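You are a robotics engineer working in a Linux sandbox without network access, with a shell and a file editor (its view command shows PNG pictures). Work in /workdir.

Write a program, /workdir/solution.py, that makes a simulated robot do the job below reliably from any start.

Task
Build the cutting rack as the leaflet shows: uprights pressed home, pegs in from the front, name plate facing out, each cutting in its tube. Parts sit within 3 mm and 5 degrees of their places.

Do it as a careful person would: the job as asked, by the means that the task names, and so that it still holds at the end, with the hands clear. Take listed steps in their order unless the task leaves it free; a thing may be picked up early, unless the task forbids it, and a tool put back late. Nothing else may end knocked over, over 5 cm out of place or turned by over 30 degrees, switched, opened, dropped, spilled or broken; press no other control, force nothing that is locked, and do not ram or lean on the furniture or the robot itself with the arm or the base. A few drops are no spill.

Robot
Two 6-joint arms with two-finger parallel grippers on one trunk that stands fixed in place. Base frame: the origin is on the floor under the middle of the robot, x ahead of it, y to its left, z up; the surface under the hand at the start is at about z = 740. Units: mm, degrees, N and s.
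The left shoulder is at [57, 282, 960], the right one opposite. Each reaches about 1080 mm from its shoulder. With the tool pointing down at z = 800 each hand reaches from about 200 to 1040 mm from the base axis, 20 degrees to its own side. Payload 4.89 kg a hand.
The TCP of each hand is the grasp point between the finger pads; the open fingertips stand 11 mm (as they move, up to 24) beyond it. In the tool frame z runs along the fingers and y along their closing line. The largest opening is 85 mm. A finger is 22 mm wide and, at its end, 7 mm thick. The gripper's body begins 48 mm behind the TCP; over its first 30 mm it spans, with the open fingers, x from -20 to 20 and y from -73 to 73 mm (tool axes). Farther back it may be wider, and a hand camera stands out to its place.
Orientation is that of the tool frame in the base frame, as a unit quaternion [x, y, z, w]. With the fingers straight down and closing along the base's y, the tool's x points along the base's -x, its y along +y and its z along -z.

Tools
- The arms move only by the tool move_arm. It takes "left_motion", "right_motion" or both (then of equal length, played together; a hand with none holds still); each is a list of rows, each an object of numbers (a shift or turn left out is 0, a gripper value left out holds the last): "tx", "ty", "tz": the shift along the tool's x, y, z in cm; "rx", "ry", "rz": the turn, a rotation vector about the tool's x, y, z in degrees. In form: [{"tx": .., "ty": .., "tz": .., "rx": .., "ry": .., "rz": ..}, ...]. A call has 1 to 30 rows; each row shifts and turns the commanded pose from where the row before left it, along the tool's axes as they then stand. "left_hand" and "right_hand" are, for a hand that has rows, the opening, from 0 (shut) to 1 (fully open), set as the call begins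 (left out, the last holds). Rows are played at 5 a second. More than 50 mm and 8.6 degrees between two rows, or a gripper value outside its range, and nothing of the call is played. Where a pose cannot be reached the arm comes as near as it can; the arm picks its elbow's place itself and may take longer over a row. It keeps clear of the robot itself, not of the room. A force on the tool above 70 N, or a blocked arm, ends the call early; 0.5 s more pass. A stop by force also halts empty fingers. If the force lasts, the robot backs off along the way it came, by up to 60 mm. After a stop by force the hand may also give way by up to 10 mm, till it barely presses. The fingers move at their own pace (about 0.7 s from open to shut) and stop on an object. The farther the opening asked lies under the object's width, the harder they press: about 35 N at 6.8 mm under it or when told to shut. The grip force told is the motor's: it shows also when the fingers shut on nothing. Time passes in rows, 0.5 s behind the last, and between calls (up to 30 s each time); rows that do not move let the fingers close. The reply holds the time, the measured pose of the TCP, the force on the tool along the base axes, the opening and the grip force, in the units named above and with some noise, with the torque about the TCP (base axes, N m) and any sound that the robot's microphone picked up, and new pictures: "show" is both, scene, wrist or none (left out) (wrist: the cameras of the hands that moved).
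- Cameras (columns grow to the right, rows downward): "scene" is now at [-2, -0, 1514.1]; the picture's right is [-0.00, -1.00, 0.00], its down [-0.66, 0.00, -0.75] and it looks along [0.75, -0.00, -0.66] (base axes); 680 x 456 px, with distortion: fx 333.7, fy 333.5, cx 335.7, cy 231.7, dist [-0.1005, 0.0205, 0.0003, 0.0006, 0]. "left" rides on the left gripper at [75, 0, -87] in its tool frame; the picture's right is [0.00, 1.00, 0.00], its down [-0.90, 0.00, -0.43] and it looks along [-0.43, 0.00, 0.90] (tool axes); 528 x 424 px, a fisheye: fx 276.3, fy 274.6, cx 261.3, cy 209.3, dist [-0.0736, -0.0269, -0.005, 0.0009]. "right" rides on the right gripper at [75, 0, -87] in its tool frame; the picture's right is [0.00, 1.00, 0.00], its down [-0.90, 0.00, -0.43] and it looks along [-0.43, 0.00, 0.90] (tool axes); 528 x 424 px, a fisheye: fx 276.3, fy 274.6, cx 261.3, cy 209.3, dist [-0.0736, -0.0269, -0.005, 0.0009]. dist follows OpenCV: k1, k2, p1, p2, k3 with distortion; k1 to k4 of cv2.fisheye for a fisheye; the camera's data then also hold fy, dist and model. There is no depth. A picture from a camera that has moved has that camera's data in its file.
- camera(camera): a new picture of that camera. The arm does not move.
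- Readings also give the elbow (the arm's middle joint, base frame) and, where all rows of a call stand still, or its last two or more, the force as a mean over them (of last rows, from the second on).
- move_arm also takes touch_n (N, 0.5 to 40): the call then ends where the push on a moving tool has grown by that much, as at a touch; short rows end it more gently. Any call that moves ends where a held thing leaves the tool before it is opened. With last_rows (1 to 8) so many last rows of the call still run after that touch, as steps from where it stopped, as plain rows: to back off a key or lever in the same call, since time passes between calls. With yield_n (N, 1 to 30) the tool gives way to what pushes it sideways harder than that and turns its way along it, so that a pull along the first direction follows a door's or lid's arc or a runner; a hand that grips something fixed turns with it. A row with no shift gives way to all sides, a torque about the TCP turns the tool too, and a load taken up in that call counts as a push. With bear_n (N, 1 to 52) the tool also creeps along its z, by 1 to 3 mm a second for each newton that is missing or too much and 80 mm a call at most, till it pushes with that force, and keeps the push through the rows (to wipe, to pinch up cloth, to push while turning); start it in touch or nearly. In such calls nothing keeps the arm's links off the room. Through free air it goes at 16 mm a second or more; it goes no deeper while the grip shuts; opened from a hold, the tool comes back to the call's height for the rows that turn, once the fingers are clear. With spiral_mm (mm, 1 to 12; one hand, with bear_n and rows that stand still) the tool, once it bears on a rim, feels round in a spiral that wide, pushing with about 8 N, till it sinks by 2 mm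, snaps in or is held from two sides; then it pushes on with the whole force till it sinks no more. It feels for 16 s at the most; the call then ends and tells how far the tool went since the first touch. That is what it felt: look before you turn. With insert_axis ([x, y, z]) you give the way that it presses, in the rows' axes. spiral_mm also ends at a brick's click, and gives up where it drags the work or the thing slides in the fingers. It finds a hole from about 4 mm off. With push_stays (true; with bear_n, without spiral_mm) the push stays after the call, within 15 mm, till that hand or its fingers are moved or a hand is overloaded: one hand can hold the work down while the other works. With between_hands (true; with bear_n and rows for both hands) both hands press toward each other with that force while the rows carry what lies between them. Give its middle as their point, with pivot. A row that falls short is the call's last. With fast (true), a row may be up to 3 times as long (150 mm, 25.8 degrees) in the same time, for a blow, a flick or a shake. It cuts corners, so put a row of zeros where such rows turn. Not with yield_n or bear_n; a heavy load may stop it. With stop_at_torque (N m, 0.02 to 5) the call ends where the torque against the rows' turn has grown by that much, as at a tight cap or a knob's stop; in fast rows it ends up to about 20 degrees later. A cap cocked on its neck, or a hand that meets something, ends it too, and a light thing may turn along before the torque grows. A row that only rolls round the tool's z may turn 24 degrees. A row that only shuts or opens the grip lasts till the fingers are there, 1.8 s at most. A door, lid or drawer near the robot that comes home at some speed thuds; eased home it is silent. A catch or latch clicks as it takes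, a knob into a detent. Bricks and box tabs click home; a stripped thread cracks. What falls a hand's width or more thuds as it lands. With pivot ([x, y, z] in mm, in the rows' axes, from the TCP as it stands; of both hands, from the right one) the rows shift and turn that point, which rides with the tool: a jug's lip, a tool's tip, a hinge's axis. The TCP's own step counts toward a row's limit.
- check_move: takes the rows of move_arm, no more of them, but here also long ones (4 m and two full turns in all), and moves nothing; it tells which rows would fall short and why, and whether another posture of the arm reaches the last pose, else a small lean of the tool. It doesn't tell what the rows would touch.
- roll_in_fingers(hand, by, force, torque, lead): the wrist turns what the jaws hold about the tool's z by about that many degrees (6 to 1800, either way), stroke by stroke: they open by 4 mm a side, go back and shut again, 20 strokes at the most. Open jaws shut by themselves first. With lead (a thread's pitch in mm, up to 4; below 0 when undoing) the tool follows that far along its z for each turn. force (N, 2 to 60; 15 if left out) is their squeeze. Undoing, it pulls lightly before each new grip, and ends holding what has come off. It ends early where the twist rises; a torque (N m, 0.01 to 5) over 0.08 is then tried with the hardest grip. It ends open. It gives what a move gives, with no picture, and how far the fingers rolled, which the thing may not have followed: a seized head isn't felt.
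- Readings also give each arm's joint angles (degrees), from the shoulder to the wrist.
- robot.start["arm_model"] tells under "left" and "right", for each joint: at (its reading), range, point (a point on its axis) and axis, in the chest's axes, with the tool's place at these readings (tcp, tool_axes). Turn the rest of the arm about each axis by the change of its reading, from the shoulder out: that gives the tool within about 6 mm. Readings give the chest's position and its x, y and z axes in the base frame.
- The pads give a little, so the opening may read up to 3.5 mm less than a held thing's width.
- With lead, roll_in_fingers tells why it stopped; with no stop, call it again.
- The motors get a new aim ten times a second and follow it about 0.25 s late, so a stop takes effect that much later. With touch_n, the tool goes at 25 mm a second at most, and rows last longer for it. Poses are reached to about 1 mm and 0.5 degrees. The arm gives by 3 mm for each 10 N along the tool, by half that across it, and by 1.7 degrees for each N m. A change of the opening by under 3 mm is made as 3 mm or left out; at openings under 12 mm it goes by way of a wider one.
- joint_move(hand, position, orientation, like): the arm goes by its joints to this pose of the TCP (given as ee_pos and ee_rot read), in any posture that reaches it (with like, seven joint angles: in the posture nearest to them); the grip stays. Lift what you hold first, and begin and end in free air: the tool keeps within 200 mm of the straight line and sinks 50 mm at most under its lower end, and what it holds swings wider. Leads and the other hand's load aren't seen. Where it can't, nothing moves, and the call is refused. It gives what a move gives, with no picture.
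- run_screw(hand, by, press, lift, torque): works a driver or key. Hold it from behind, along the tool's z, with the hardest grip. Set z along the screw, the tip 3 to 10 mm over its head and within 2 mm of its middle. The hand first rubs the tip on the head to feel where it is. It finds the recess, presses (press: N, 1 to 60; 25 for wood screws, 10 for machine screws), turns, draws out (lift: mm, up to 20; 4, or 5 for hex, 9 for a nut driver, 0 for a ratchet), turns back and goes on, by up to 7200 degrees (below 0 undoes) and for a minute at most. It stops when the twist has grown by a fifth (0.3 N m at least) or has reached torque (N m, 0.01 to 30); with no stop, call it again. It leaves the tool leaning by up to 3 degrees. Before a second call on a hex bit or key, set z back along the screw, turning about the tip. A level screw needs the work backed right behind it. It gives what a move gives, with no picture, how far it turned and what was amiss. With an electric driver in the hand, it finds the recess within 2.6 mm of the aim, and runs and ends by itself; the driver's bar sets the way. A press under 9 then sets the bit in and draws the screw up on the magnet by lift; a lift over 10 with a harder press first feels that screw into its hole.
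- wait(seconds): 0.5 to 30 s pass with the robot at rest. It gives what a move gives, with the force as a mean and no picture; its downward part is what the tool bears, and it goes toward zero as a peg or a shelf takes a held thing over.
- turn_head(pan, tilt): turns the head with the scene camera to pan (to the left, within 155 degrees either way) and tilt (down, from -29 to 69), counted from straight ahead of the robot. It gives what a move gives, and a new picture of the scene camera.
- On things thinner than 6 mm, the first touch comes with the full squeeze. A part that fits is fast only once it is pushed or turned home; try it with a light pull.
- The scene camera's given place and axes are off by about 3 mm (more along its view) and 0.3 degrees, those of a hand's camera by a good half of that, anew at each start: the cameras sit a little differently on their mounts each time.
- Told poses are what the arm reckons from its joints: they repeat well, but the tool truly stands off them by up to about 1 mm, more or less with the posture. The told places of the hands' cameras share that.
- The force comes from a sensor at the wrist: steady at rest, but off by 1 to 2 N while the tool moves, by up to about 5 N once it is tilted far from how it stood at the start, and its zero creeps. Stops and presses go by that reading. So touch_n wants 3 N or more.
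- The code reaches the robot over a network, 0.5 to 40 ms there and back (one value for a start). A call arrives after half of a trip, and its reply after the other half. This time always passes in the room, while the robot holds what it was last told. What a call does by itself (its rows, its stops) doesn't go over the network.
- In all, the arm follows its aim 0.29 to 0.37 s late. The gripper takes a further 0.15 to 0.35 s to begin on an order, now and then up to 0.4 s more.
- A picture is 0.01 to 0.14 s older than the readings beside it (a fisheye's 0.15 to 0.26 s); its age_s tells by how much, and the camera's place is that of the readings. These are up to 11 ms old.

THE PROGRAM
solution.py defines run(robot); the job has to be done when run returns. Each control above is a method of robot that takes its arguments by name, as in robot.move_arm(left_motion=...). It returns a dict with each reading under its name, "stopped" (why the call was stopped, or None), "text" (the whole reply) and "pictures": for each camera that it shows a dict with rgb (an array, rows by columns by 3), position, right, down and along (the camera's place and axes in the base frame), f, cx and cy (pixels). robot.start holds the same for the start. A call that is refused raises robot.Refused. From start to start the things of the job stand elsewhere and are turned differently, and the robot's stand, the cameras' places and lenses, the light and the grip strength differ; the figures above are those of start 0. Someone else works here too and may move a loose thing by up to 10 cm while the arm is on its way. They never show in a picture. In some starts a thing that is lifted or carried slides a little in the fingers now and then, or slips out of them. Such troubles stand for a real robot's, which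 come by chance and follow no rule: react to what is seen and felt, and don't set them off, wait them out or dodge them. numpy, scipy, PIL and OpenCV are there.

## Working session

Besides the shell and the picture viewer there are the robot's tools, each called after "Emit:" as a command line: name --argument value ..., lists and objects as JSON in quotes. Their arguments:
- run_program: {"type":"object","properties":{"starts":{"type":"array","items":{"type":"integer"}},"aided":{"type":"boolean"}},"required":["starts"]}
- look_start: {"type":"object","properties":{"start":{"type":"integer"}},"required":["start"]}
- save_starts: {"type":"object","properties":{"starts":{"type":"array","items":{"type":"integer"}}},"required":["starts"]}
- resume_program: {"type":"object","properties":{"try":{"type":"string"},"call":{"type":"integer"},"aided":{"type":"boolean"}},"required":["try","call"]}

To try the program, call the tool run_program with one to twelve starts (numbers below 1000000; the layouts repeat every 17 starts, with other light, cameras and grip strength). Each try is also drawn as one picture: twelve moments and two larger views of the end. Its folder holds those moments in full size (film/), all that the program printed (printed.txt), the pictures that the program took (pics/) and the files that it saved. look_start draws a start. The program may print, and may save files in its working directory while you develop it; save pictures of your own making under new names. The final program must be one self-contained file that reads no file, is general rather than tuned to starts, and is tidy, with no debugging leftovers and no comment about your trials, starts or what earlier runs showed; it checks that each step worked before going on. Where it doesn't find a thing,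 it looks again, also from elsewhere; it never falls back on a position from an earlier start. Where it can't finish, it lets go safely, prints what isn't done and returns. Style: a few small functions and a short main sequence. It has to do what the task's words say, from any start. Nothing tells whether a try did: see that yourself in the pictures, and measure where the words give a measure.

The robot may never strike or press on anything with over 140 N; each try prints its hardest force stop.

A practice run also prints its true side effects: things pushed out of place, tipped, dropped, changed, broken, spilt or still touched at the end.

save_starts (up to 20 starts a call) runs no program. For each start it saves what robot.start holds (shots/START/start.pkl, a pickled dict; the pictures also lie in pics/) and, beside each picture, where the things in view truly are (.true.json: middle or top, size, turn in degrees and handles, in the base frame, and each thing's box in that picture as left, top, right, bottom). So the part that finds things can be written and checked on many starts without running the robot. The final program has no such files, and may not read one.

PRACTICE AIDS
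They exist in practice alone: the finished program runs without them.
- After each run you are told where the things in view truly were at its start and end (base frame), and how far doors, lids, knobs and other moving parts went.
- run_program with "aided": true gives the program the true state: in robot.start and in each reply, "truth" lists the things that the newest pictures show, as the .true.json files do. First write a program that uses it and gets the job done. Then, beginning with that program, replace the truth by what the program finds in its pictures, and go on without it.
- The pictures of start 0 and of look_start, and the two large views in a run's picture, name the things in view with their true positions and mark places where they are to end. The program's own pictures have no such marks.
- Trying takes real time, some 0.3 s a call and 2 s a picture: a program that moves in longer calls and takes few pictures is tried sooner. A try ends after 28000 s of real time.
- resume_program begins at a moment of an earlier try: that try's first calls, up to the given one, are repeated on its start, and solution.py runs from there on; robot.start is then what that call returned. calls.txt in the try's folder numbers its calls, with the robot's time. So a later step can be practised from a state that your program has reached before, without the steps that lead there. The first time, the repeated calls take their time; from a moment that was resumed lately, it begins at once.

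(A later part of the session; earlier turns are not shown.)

View /workdir/tmp/m1.png

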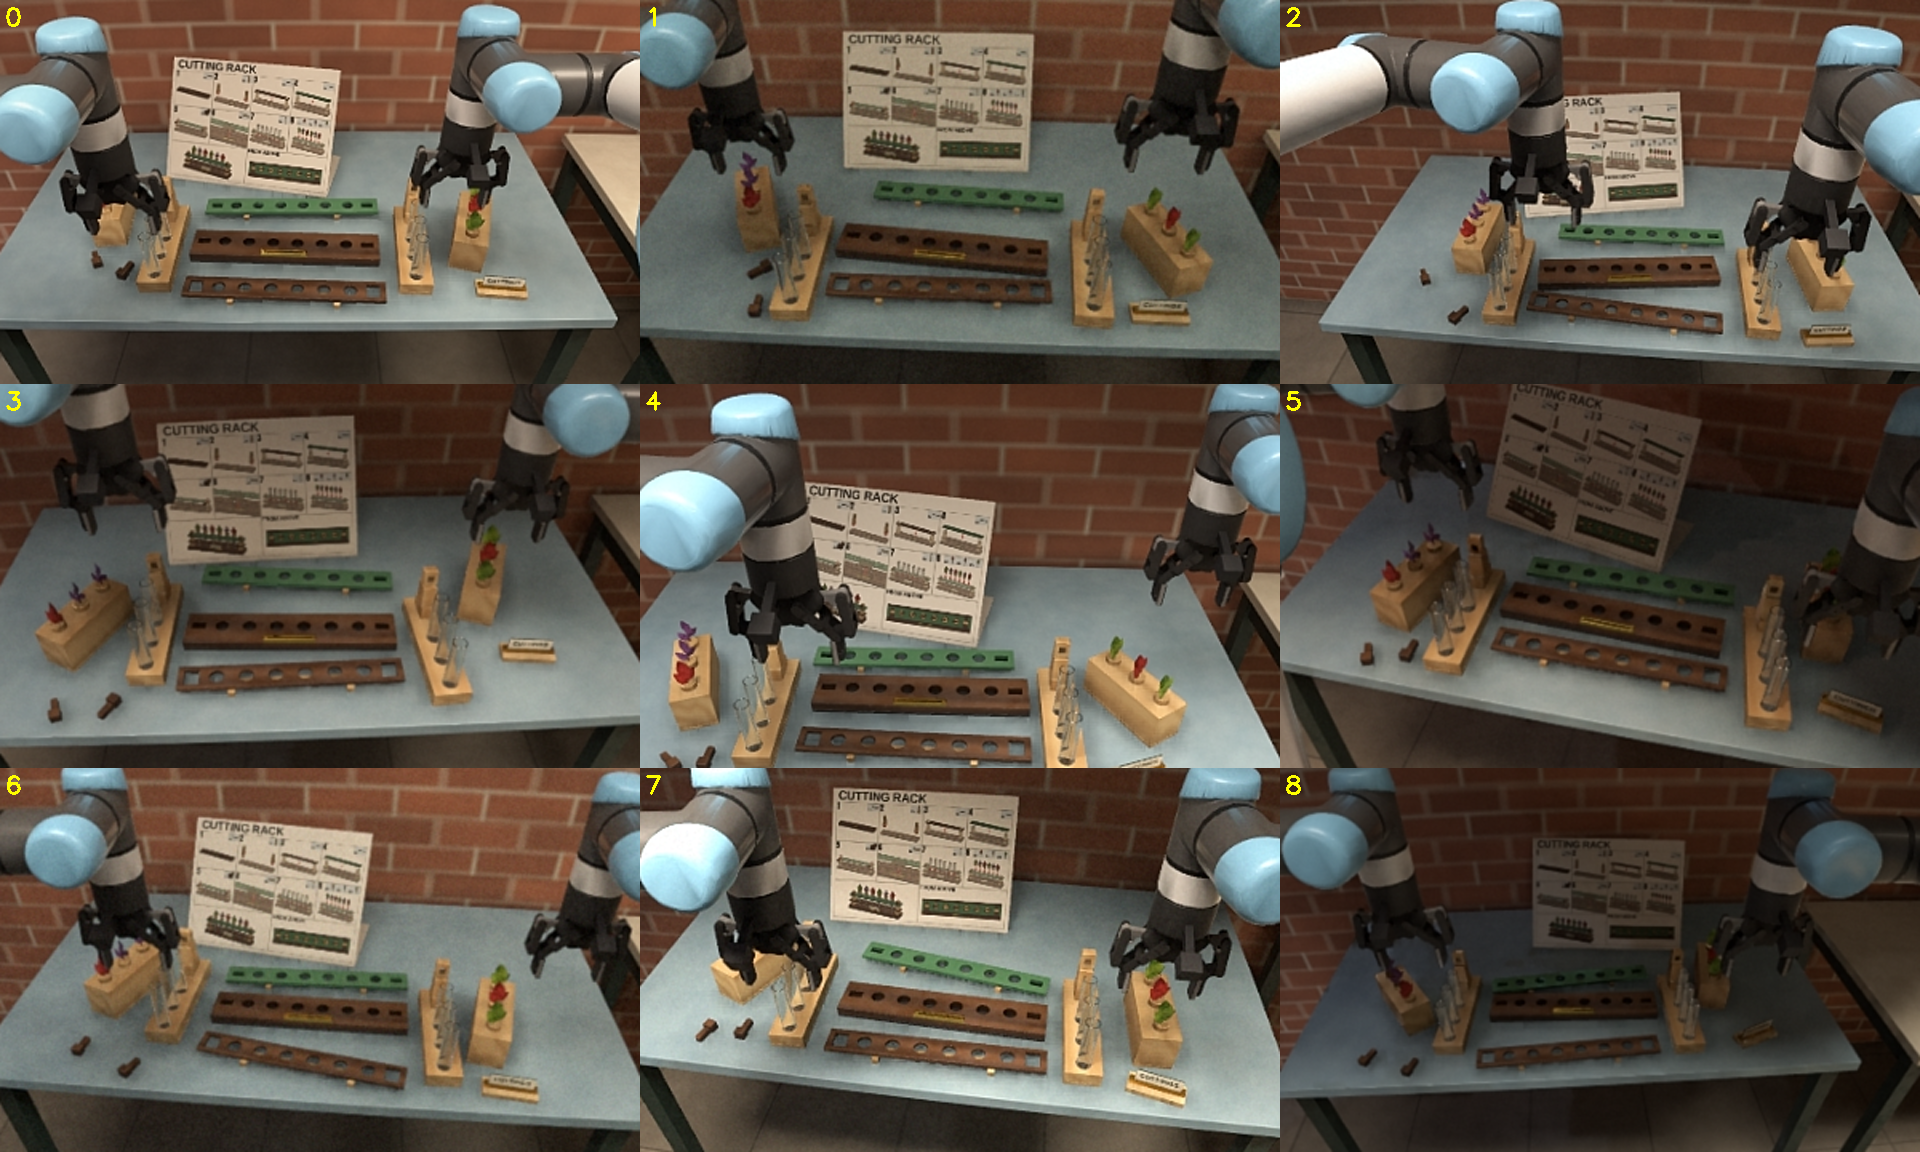

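View /workdir/tmp/m2.png

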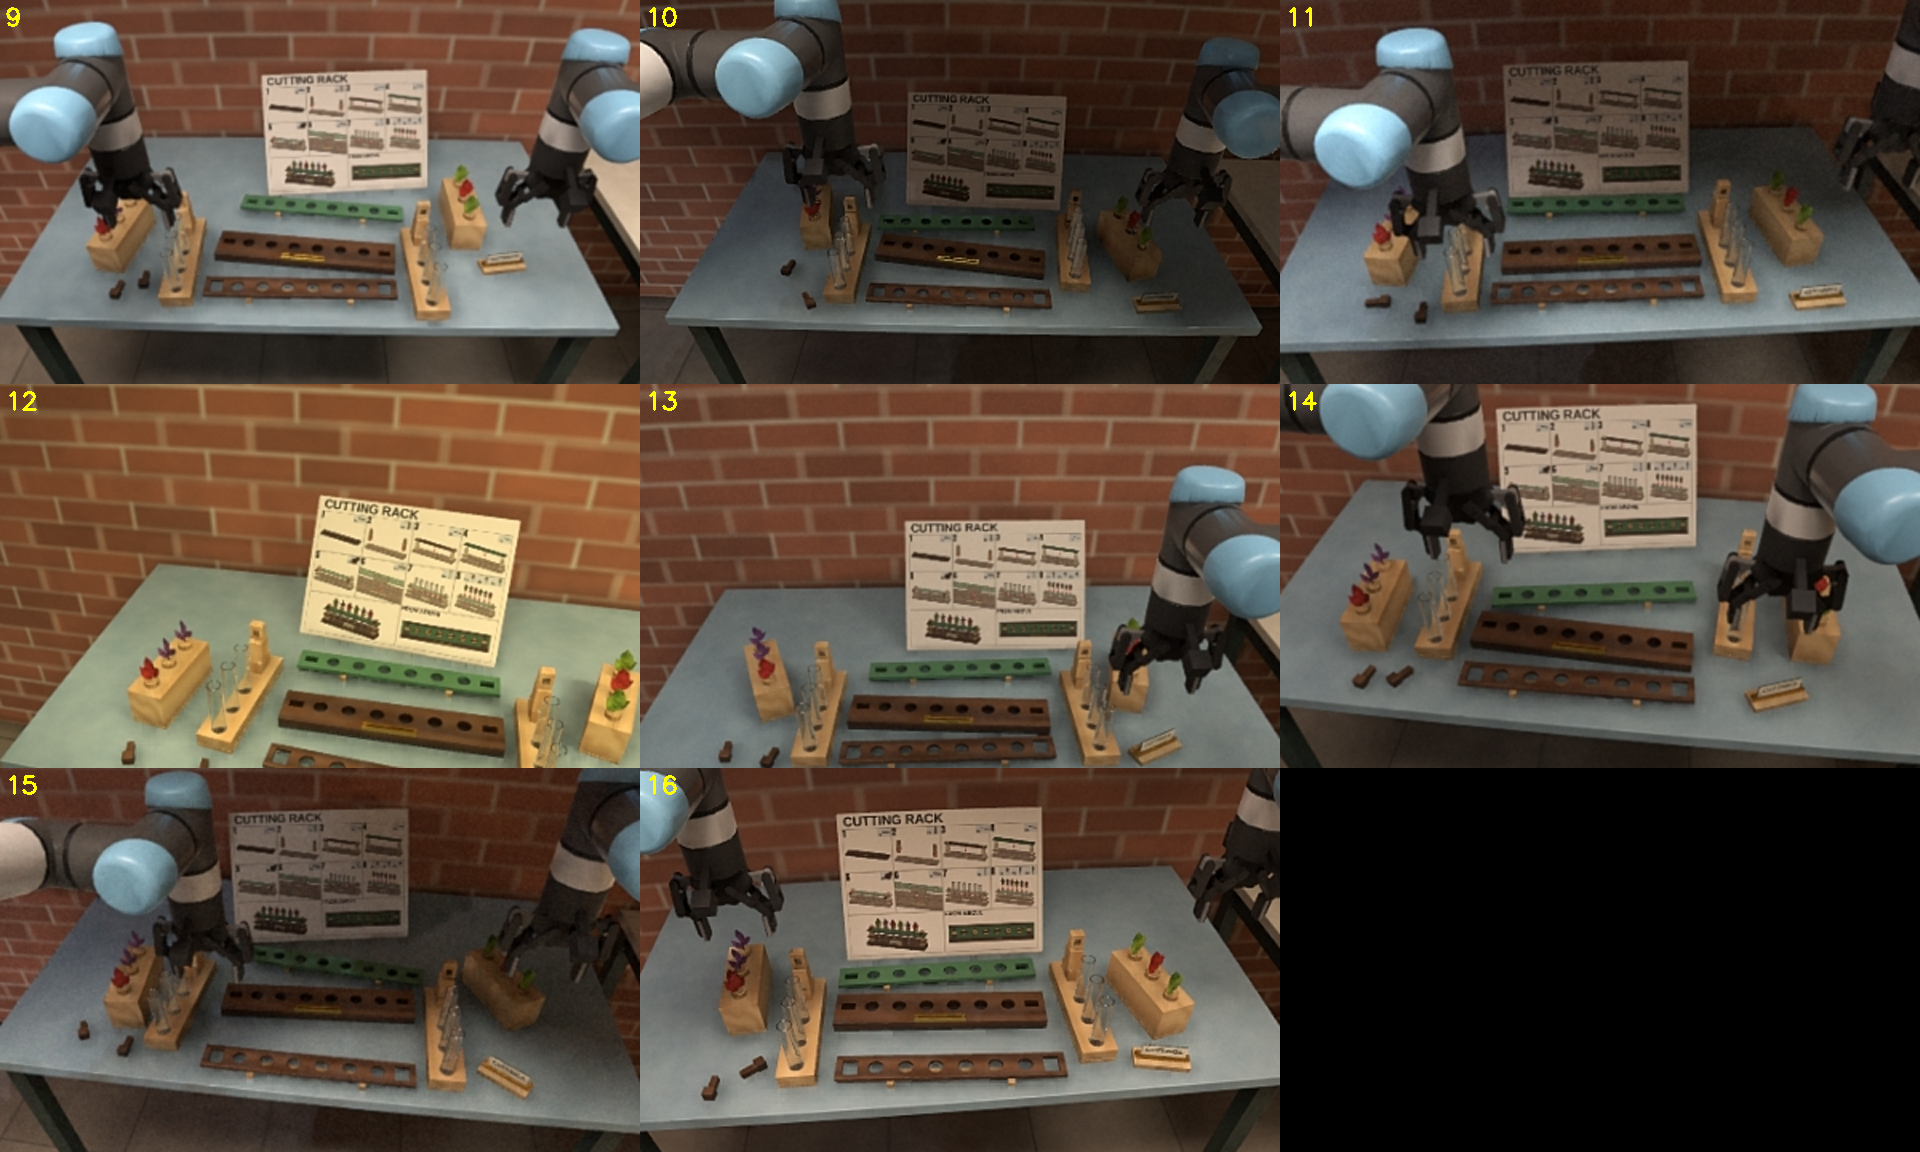

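```bash
cd /workdir; mkdir -p dev; cat > dev/base.py <<'E'
import numpy as np, cv2, pickle, math
from scipy.spatial.transform import Rotation as Rot

DOWN = np.array([[-1.,0,0],[0,1,0],[0,0,-1]])
def Rz(d): return Rot.from_euler('z',d,degrees=True).as_matrix()
def Ry(d): return Rot.from_euler('y',d,degrees=True).as_matrix()
def Rx(d): return Rot.from_euler('x',d,degrees=True).as_matrix()

def project(c, P):
    P=np.asarray(P,float); d=P-c['position']
    x,y,z=d@c['right'],d@c['down'],d@c['along']
    k=c['dist']
    if c['model']=='fisheye':
        r=np.hypot(x,y)+1e-12; t=np.arctan2(r,z); t2=t*t
        s=t*(1+t2*(k[0]+t2*(k[1]+t2*(k[2]+t2*k[3]))))/r
        u,v=x*s,y*s
    else:
        x,y=x/z,y/z; r2=x*x+y*y; g=1+r2*(k[0]+r2*(k[1]+r2*k[4]))
        u=x*g+2*k[2]*x*y+k[3]*(r2+2*x*x); v=y*g+k[2]*(r2+2*y*y)+2*k[3]*x*y
    return np.stack([c['cx']+c['f']*u,c['cy']+c['fy']*v],-1)

def ray(c, uv):
    uv=np.asarray(uv,float); u=(uv[...,0]-c['cx'])/c['f']; v=(uv[...,1]-c['cy'])/c['fy']; k=c['dist']
    if c['model']=='fisheye':
        r=np.hypot(u,v)+1e-12; t=r.copy()
        for _ in range(30):
            t2=t*t; t=r/(1+t2*(k[0]+t2*(k[1]+t2*(k[2]+t2*k[3]))))
        x,y,z=u/r*np.sin(t),v/r*np.sin(t),np.cos(t)
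    else:
        x,y=u.copy(),v.copy()
        for _ in range(20):
            r2=x*x+y*y; g=1+r2*(k[0]+r2*(k[1]+r2*k[4]))
            x,y=(u-2*k[2]*x*y-k[3]*(r2+2*x*x))/g,(v-k[2]*(r2+2*y*y)-2*k[3]*x*y)/g
        z=np.ones_like(x)
    d=x[...,None]*c['right']+y[...,None]*c['down']+z[...,None]*c['along']
    return d/np.linalg.norm(d,axis=-1,keepdims=True)

def onz(c,uv,z):
    d=ray(c,uv); return c['position']+d*((z-c['position'][2])/d[...,2])[...,None]

def warp(c, origin, eu, ev, nu, nv, interp=cv2.INTER_CUBIC):
    u,v=np.meshgrid(np.arange(nu),np.arange(nv))
    P=np.asarray(origin,float)+u[...,None]*np.asarray(eu,float)+v[...,None]*np.asarray(ev,float)
    m=project(c,P).astype(np.float32)
    return cv2.remap(c['rgb'],m[...,0],m[...,1],interp)

class Bot:
    def __init__(s,robot):
        s.r=robot; s.last=robot.start; s.n=0
    def pose(s,h):
        return np.array(s.last[h+'_ee_pos'],float),Rot.from_quat(s.last[h+'_ee_rot']).as_matrix()
    def rows(s,p0,R0,p1,R1,mm=40,deg=8):
        rv=Rot.from_matrix(R0.T@R1).as_rotvec(degrees=True)
        n=int(max(1,np.ceil(np.linalg.norm(p1-p0)/mm),np.ceil(np.linalg.norm(rv)/deg)))
        out=[];R=R0
        for i in range(n):
            t=R.T@(p1-p0)/n/10
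            out.append(dict(tx=t[0],ty=t[1],tz=t[2],rx=rv[0]/n,ry=rv[1]/n,rz=rv[2]/n))
            R=R@Rot.from_rotvec(rv/n,degrees=True).as_matrix()
        return [{k:float(v) for k,v in r.items()} for r in out]
    def go(s,h,p,R=None,mm=40,**kw):
        p0,R0=s.pose(h)
        rows=s.rows(p0,R0,np.array(p,float),R0 if R is None else R,mm)
        for i in range(0,len(rows),30):
            s.last=s.r.move_arm(**{h+'_motion':rows[i:i+30]},**kw)
            if s.last['stopped']: print('STOP',s.last['stopped']); break
        q,Q=s.pose(h)
        print(h,'go',np.round(p,1),'err',np.round(q-p,1),'rot',np.round(Rot.from_matrix(Q@(R0 if R is None else R).T).as_rotvec(degrees=True),2),'F',s.last[h+'_ft_force'],'J',s.last[h+'_joint angles'],'t',s.last['clock'])
        return s.last
    def grip(s,h,mm):
        s.last=s.r.move_arm(**{h+'_motion':[{}],h+'_hand':mm/85})
        print(h,'grip',mm,s.last[h+'_opening'],s.last[h+'_grip_force'])
    def snap(s,cam,name):
        rep=s.r.camera(camera=cam)
        c=dict(rep['pictures'][cam]); c['truth']=rep.get('truth')
        c['read']={k:v for k,v in s.last.items() if k not in('pictures','truth')}
        pickle.dump(c,open(name+'.pkl','wb'))
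        return c
E
python3 - <<'E'
import sys; sys.path.insert(0,'/workdir/dev')
from base import *
d=pickle.load(open('/workdir/shots/0/start.pkl','rb')); c=d['pictures']['scene']
for uv in [(245,193),(346,201),(249,115),(353,123)]:
    print(uv,[np.round(onz(c,uv,z)) for z in (750,800,950,1000)])
for uv in [(453,261),(245,195),(398,195)]:
    print(uv,[np.round(onz(c,uv,z)) for z in (750,800,850)])
E
```

```text
(245, 193) [array([1098.,  365.,  750.]), array([1026.,  341.,  800.]), array([810., 269., 950.]), array([ 738.,  245., 1000.])]
(346, 201) [array([1042.,  -40.,  750.]), array([974., -38., 800.]), array([769., -30., 950.]), array([ 700.,  -27., 1000.])]
(249, 115) [array([1906.,  513.,  750.]), array([1781.,  479.,  800.]), array([1407.,  378.,  950.]), array([1282.,  345., 1000.])]
(353, 123) [array([1779.,  -97.,  750.]), array([1662.,  -91.,  800.]), array([1312.,  -72.,  950.]), array([1196.,  -65., 1000.])]
(453, 261) [array([ 722., -373.,  750.]), array([ 674., -349.,  800.]), array([ 627., -325.,  850.])]
(245, 195) [array([1084.,  362.,  750.]), array([1013.,  338.,  800.]), array([942., 314., 850.])]
(398, 195) [array([1083., -248.,  750.]), array([1012., -232.,  800.]), array([ 941., -215.,  850.])]
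```

```bash
cd /workdir; cat > dev/e1.py <<'E'
CAM=np.array([75,0,-87.])
def run(robot):
    b=Bot(robot)
    print(robot.start.keys())
    b.go('right',[650,-350,1100],DOWN)
    R=Rz(-8)@Ry(-50)@DOWN
    for i,(y,z,x) in enumerate([(170,1000,880),(280,1010,990),(190,1010,980),(90,1010,965),(90,920,930),(190,920,945),(280,920,960)]):
        b.go('left',np.array([x,y,z])-R@CAM,R)
        b.snap('left',f'leaf{i}')
    b.go('left',[800,250,1050],DOWN)
    for i,(x,y,z) in enumerate([(800,60,980),(800,200,950),(760,400,950),(950,450,960),(900,315,960)]):
        b.go('left',[x,y,z],DOWN)
        b.snap('left',f'top{i}')
    b.go('left',[650,400,1100],DOWN)
    for i,(x,y,z) in enumerate([(730,-370,860),(730,-370,1000),(900,-220,960),(880,-350,960)]):
        b.go('right',[x,y,z],DOWN)
        b.snap('right',f'rtop{i}')
    b.go('right',[650,-400,1100],DOWN)
    b.snap('scene','scene')
    print(b.last['text'])
E
cat dev/base.py dev/e1.py > solution.py
```

```text
(no output)
```

Emit:
run_program --starts '[0]' --aided true

```text
start 0: the program ran to its end; ended at 37 s after 37 calls; force stops 0; side effects: none; picture: runs/003_start0/film.png
truly, at the start (base frame, mm): rack base middle [846.0, 56.0, 756.0], turned -93.0 degrees; locking peg middle [785.0, 388.0, 749.0], turned -108.0 degrees; locking peg middle [818.0, 463.0, 749.0], turned -63.0 degrees; dark rail middle [720.0, 54.0, 756.0], turned -93.0 degrees; green rail middle [988.0, 46.0, 756.0], turned -90.0 degrees; rooting tube middle [752.0, 315.0, 808.0], turned -90.0 degrees; pothos cutting middle [818.0, -329.0, 812.0], turned -107.0 degrees; rooting tube middle [807.0, 315.0, 808.0], turned -90.0 degrees; inch plant cutting middle [1016.0, 458.0, 812.0], turned -85.0 degrees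; rooting tube middle [862.0, 316.0, 808.0], turned -90.0 degrees; coleus cutting middle [897.0, 447.0, 812.0], turned -85.0 degrees; rooting tube middle [745.0, -208.0, 808.0], turned -94.0 degrees; pothos cutting middle [933.0, -364.0, 812.0], turned -107.0 degrees; rooting tube middle [800.0, -212.0, 808.0], turned -94.0 degrees; inch plant cutting middle [956.0, 452.0, 812.0], turned -85.0 degrees; rooting tube middle [854.0, -216.0, 808.0], turned -94.0 degrees
truly, at the end (base frame, mm): rack base middle [846.0, 56.0, 756.0], turned -93.0 degrees; locking peg middle [785.0, 388.0, 749.0], turned -108.0 degrees; locking peg middle [818.0, 463.0, 749.0], turned -63.0 degrees; dark rail middle [720.0, 54.0, 756.0], turned -93.0 degrees; green rail middle [988.0, 46.0, 756.0], turned -90.0 degrees; rooting tube middle [752.0, 315.0, 808.0], turned -90.0 degrees; pothos cutting middle [818.0, -329.0, 812.0], turned -107.0 degrees; rooting tube middle [807.0, 315.0, 808.0], turned -90.0 degrees; inch plant cutting middle [1016.0, 458.0, 812.0], turned -85.0 degrees; rooting tube middle [862.0, 316.0, 808.0], turned -90.0 degrees; coleus cutting middle [897.0, 447.0, 812.0], turned -85.0 degrees; rooting tube middle [745.0, -208.0, 808.0], turned -94.0 degrees; pothos cutting middle [933.0, -364.0, 812.0], turned -107.0 degrees; rooting tube middle [800.0, -212.0, 808.0], turned -94.0 degrees; inch plant cutting middle [956.0, 452.0, 812.0], turned -85.0 degrees; rooting tube middle [854.0, -216.0, 808.0], turned -94.0 degrees
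, 0.1] J [-0.3, 67.4, 0.0, 40.9, 157.8, 83.6, -5.2] t 12.2
left go [ 800  250 1050] err [ 0.1 -0.5 -0.5] rot [ 0.11 -0.46  0.11] F [0.7, -0.7, -0.2] J [2.9, 36.7, 0.0, 54.8, 92.0, 90.1, 2.9] t 14.4
left go [800  60 980] err [-0.8 -0.5  0.3] rot [0.34 0.46 0.  ] F [0.7, 0.4, -0.3] J [16.7, 49.4, 0.0, 42.6, 91.4, 90.2, 16.7] t 16.2
left go [800 200 950] err [ 0.5  0.3 -1.5] rot [-0.46  0.    0.  ] F [-0.1, 0.5, -0.2] J [6.4, 41.0, 0.0, 62.2, 103.2, 89.7, 6.4] t 17.8
left go [760 400 950] err [-0.1  0.   0.3] rot [-0.11 -0.11 -0.11] F [0.0, -0.5, 0.1] J [-9.5, 30.8, 0.0, 79.0, 109.9, 89.9, -9.5] t 19.6
left go [950 450 960] err [-0.2  0.   1.5] rot [ 0.   -0.23 -0.11] F [-0.1, 0.8, -0.8] J [-10.6, 70.7, 0.0, 4.0, 74.9, 90.0, -10.6] t 22.3
left go [900 315 960] err [ 1.   0.9 -1.2] rot [0.11 0.11 0.  ] F [-0.2, 0.3, -0.1] J [-2.0, 54.4, 0.0, 36.6, 90.8, 90.1, -2.0] t 24.5
left go [ 650  400 1100] err [ 0.6 -2.   0.5] rot [0.11 0.11 0.  ] F [0.4, 0.2, -0.6] J [-10.9, 11.6, 0.0, 83.3, 94.8, 90.1, -10.9] t 27.6
right go [ 730 -370  860] err [-0.7 -0.3 -0.6] rot [0.11 0.11 0.  ] F [-0.1, 0.8, 1.0] J [-7.3, 32.8, 0.0, 90.5, 123.2, 89.9, -7.3] t 29.6
right go [ 730 -370 1000] err [0.  0.3 0. ] rot [0.11 0.23 0.  ] F [-0.4, 0.4, 0.3] J [-7.2, 25.2, 0.0, 79.9, 104.9, 90.0, -7.2] t 31.1
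right go [ 900 -220  960] err [0.4 0.2 0. ] rot [-0.23  0.    0.  ] F [-0.9, 1.6, -0.4] J [4.5, 58.3, 0.0, 28.9, 87.2, 90.2, 4.5] t 33.0
right go [ 880 -350  960] err [-0.1 -0.1 -0.2] rot [ 0.   -0.11  0.  ] F [-0.5, 1.2, 1.0] J [-4.5, 49.1, 0.0, 46.3, 95.4, 90.0, -4.5] t 34.5
right go [ 650 -400 1100] err [-0.5  0.1  0.5] rot [-0.11 -0.23  0.  ] F [-0.9, 0.6, 0.9] J [-11.1, 11.4, 0.0, 83.7, 95.3, 90.1, -11.1] t 36.6
clock: 36.6
left_ee_pos: [650.3, 398.0, 1100.6]
left_ee_rot: [0.0, 1.0, 0.001, -0.001]
left_ft_force: [0.7, -0.4, 0.1]
left_torque: [0.06, 0.1, 0.01]
left_opening: 85.2
left_grip_force: 0.0
left_joint angles: [-10.9, 11.6, 0.0, 83.3, 94.8, 90.1, -10.9]
left_elbow: [145.0, 428.9, 1376.1]
right_ee_pos: [649.5, -399.9, 1100.5]
right_ee_rot: [0.0, 1.0, -0.001, 0.002]
right_ft_force: [-0.9, 0.6, 0.9]
right_torque: [-0.06, -0.11, 0.01]
right_opening: 85.2
right_grip_force: 0.0
right_joint angles: [-11.1, 11.4, 0.0, 83.7, 95.3, 90.1, -11.1]
right_elbow: [143.1, -429.1, 1377.0]
right joints allow a turn about the tool's z of: [180.0, -160.0]
chest position: [-0.2, -0.0, 959.9]
chest axes: [[1.0, -0.0002, 0.0002], [0.0002, 1.0, 0.0], [-0.0002, 0.0, 1.0]]
head pan, tilt: [0.0, 41.5]
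```

```bash
cd /workdir; ls -R runs/003_start0 | head -80; cat runs/003_start0/printed.txt | head -14; head -20 runs/003_start0/calls.txt
```

```text
runs/003_start0:
calls.txt
film
film.png
leaf0.pkl
leaf1.pkl
leaf2.pkl
leaf3.pkl
leaf4.pkl
leaf5.pkl
leaf6.pkl
pics
printed.txt
rtop0.pkl
rtop1.pkl
rtop2.pkl
rtop3.pkl
scene.pkl
solution.py
top0.pkl
top1.pkl
top2.pkl
top3.pkl
top4.pkl

runs/003_start0/film:
00_0s.png
01_6s.png
02_6s.png
03_11s.png
04_16s.png
05_22s.png
06_22s.png
07_28s.png
08_33s.png
09_37s.png
10_37s.png
11_37s.png

runs/003_start0/pics:
000_left.json
000_left.png
000_right.json
000_right.png
000_scene.json
000_scene.png
003_left.json
003_left.png
006_left.json
006_left.png
008_left.json
008_left.png
010_left.json
010_left.png
012_left.json
012_left.png
015_left.json
015_left.png
017_left.json
017_left.png
021_left.json
021_left.png
023_left.json
023_left.png
025_left.json
025_left.png
028_left.json
028_left.png
030_left.json
030_left.png
034_right.json
034_right.png
036_right.json
036_right.png
039_right.json
039_right.png
041_right.json
041_right.png
043_scene.json
043_scene.png
dict_keys(['stopped', 'text', 'clock', 'left_ee_pos', 'left_ee_rot', 'left_ft_force', 'left_torque', 'left_opening', 'left_grip_force', 'left_joint angles', 'left_elbow', 'right_ee_pos', 'right_ee_rot', 'right_ft_force', 'right_torque', 'right_opening', 'right_grip_force', 'right_joint angles', 'right_elbow', 'chest position', 'chest axes', 'head pan, tilt', 'truth', 'pictures', 'arm_model'])
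right go [ 650 -350 1100] err [-0.1  0.1  0.4] rot [ 0.23 -0.23  0.  ] F [-0.4, 0.6, 0.0] J [-6.4, 11.9, 0.0, 83.1, 95.1, 89.8, -6.4] t 1.4
left go [ 993.7  154.  1001.5] err [-0.3 -0.4 -0.3] rot [0.31 0.19 0.04] F [1.0, 1.2, 0.6] J [8.0, 53.6, 0.0, 55.9, 159.3, 90.1, -0.2] t 4.4
left go [1103.7  264.  1011.5] err [-0.1  0.7 -0.4] rot [-0.16 -0.04  0.21] F [1.0, 1.3, 0.2] J [-0.3, 71.3, 0.0, 19.6, 140.8, 83.7, -5.1] t 5.9
left go [1093.7  174.  1011.5] err [-0.2 -0.3  1.1] rot [-0.09 -0.19 -0.26] F [1.5, 0.9, 0.8] J [5.7, 75.7, 0.0, 10.7, 136.6, 87.9, -1.6] t 7.4
left go [1078.7   74.  1011.5] err [ 6.2 55.4 -0.5] rot [-0.09 -0.19 -0.26] F [1.0, 1.3, 0.6] J [8.6, 80.3, 0.0, 1.3, 131.8, 90.1, 0.3] t 8.4
left go [1043.7   74.   921.5] err [0.2 1.  0.3] rot [-0.18 -0.29  0.21] F [0.7, 0.8, 1.0] J [12.8, 72.2, 0.0, 31.1, 153.6, 93.7, 3.2] t 9.8
left go [1058.7  174.   921.5] err [-0.3 -0.1  1. ] rot [ 0.25  0.19 -0.37] F [1.1, 0.7, 0.3] J [6.0, 68.2, 0.0, 38.9, 156.9, 88.3, -1.8] t 11.0
left go [1073.7  264.   921.5] err [-0.7  0.5 -0.4] rot [-0.15  0.12  0.21] F [0.8, 0.6, 0.1] J [-0.3, 67.4, 0.0, 40.9, 157.8, 83.6, -5.2] t 12.2
left go [ 800  250 1050] err [ 0.1 -0.5 -0.5] rot [ 0.11 -0.46  0.11] F [0.7, -0.7, -0.2] J [2.9, 36.7, 0.0, 54.8, 92.0, 90.1, 2.9] t 14.4
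left go [800  60 980] err [-0.8 -0.5  0.3] rot [0.34 0.46 0.  ] F [0.7, 0.4, -0.3] J [16.7, 49.4, 0.0, 42.6, 91.4, 90.2, 16.7] t 16.2
left go [800 200 950] err [ 0.5  0.3 -1.5] rot [-0.46  0.    0.  ] F [-0.1, 0.5, -0.2] J [6.4, 41.0, 0.0, 62.2, 103.2, 89.7, 6.4] t 17.8
left go [760 400 950] err [-0.1  0.   0.3] rot [-0.11 -0.11 -0.11] F [0.0, -0.5, 0.1] J [-9.5, 30.8, 0.0, 79.0, 109.9, 89.9, -9.5] t 19.6
left go [950 450 960] err [-0.2  0.   1.5] rot [ 0.   -0.23 -0.11] F [-0.1, 0.8, -0.8] J [-10.6, 70.7, 0.0, 4.0, 74.9, 90.0, -10.6] t 22.3
1 1.4 s move_arm
2 4.4 s move_arm
3 4.4 s camera
4 5.9 s move_arm
5 6.0 s camera
6 7.4 s move_arm
7 7.4 s camera
8 8.4 s move_arm
9 8.4 s camera
10 9.8 s move_arm
11 9.8 s camera
12 11.0 s move_arm
13 11.0 s camera
14 12.2 s move_arm
15 12.2 s camera
16 14.4 s move_arm
17 16.2 s move_arm
18 16.2 s camera
19 17.8 s move_arm
20 17.8 s camera
```

```bash
cd /workdir; cat > dev/view.py <<'E'
import sys; sys.path.insert(0,'/workdir/dev')
from base import *
def load(p): return pickle.load(open(p,'rb'))
def pin(c,f=600,w=1200,h=900,flip=True,dv=0):
    s=-1 if flip else 1
    r,d,a=c['right']*s,c['down']*s,c['along']
    return warp(c,c['position']+a*f-r*w/2-d*(h/2+dv),r,d,w,h)
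def save(p,rgb): cv2.imwrite(p,np.ascontiguousarray(rgb[...,::-1]))
def big(c,k=2.5,flip=True):
    im=c['rgb'][::-1,::-1] if flip else c['rgb']
    return cv2.resize(np.ascontiguousarray(im),None,fx=k,fy=k,interpolation=cv2.INTER_CUBIC)
E
python3 - <<'E'
import sys; sys.path.insert(0,'/workdir/dev')
from view import *
r='/workdir/runs/003_start0/'
L=[big(load(r+f'leaf{i}.pkl'),1.9) for i in range(7)]
save('/workdir/tmp/a.png',np.vstack([np.hstack(L[0:2]),np.hstack(L[2:4])]))
save('/workdir/tmp/b.png',np.vstack([np.hstack(L[4:6]),np.hstack([L[6],L[6]*0])]))
E
```

```text
(no output)
```

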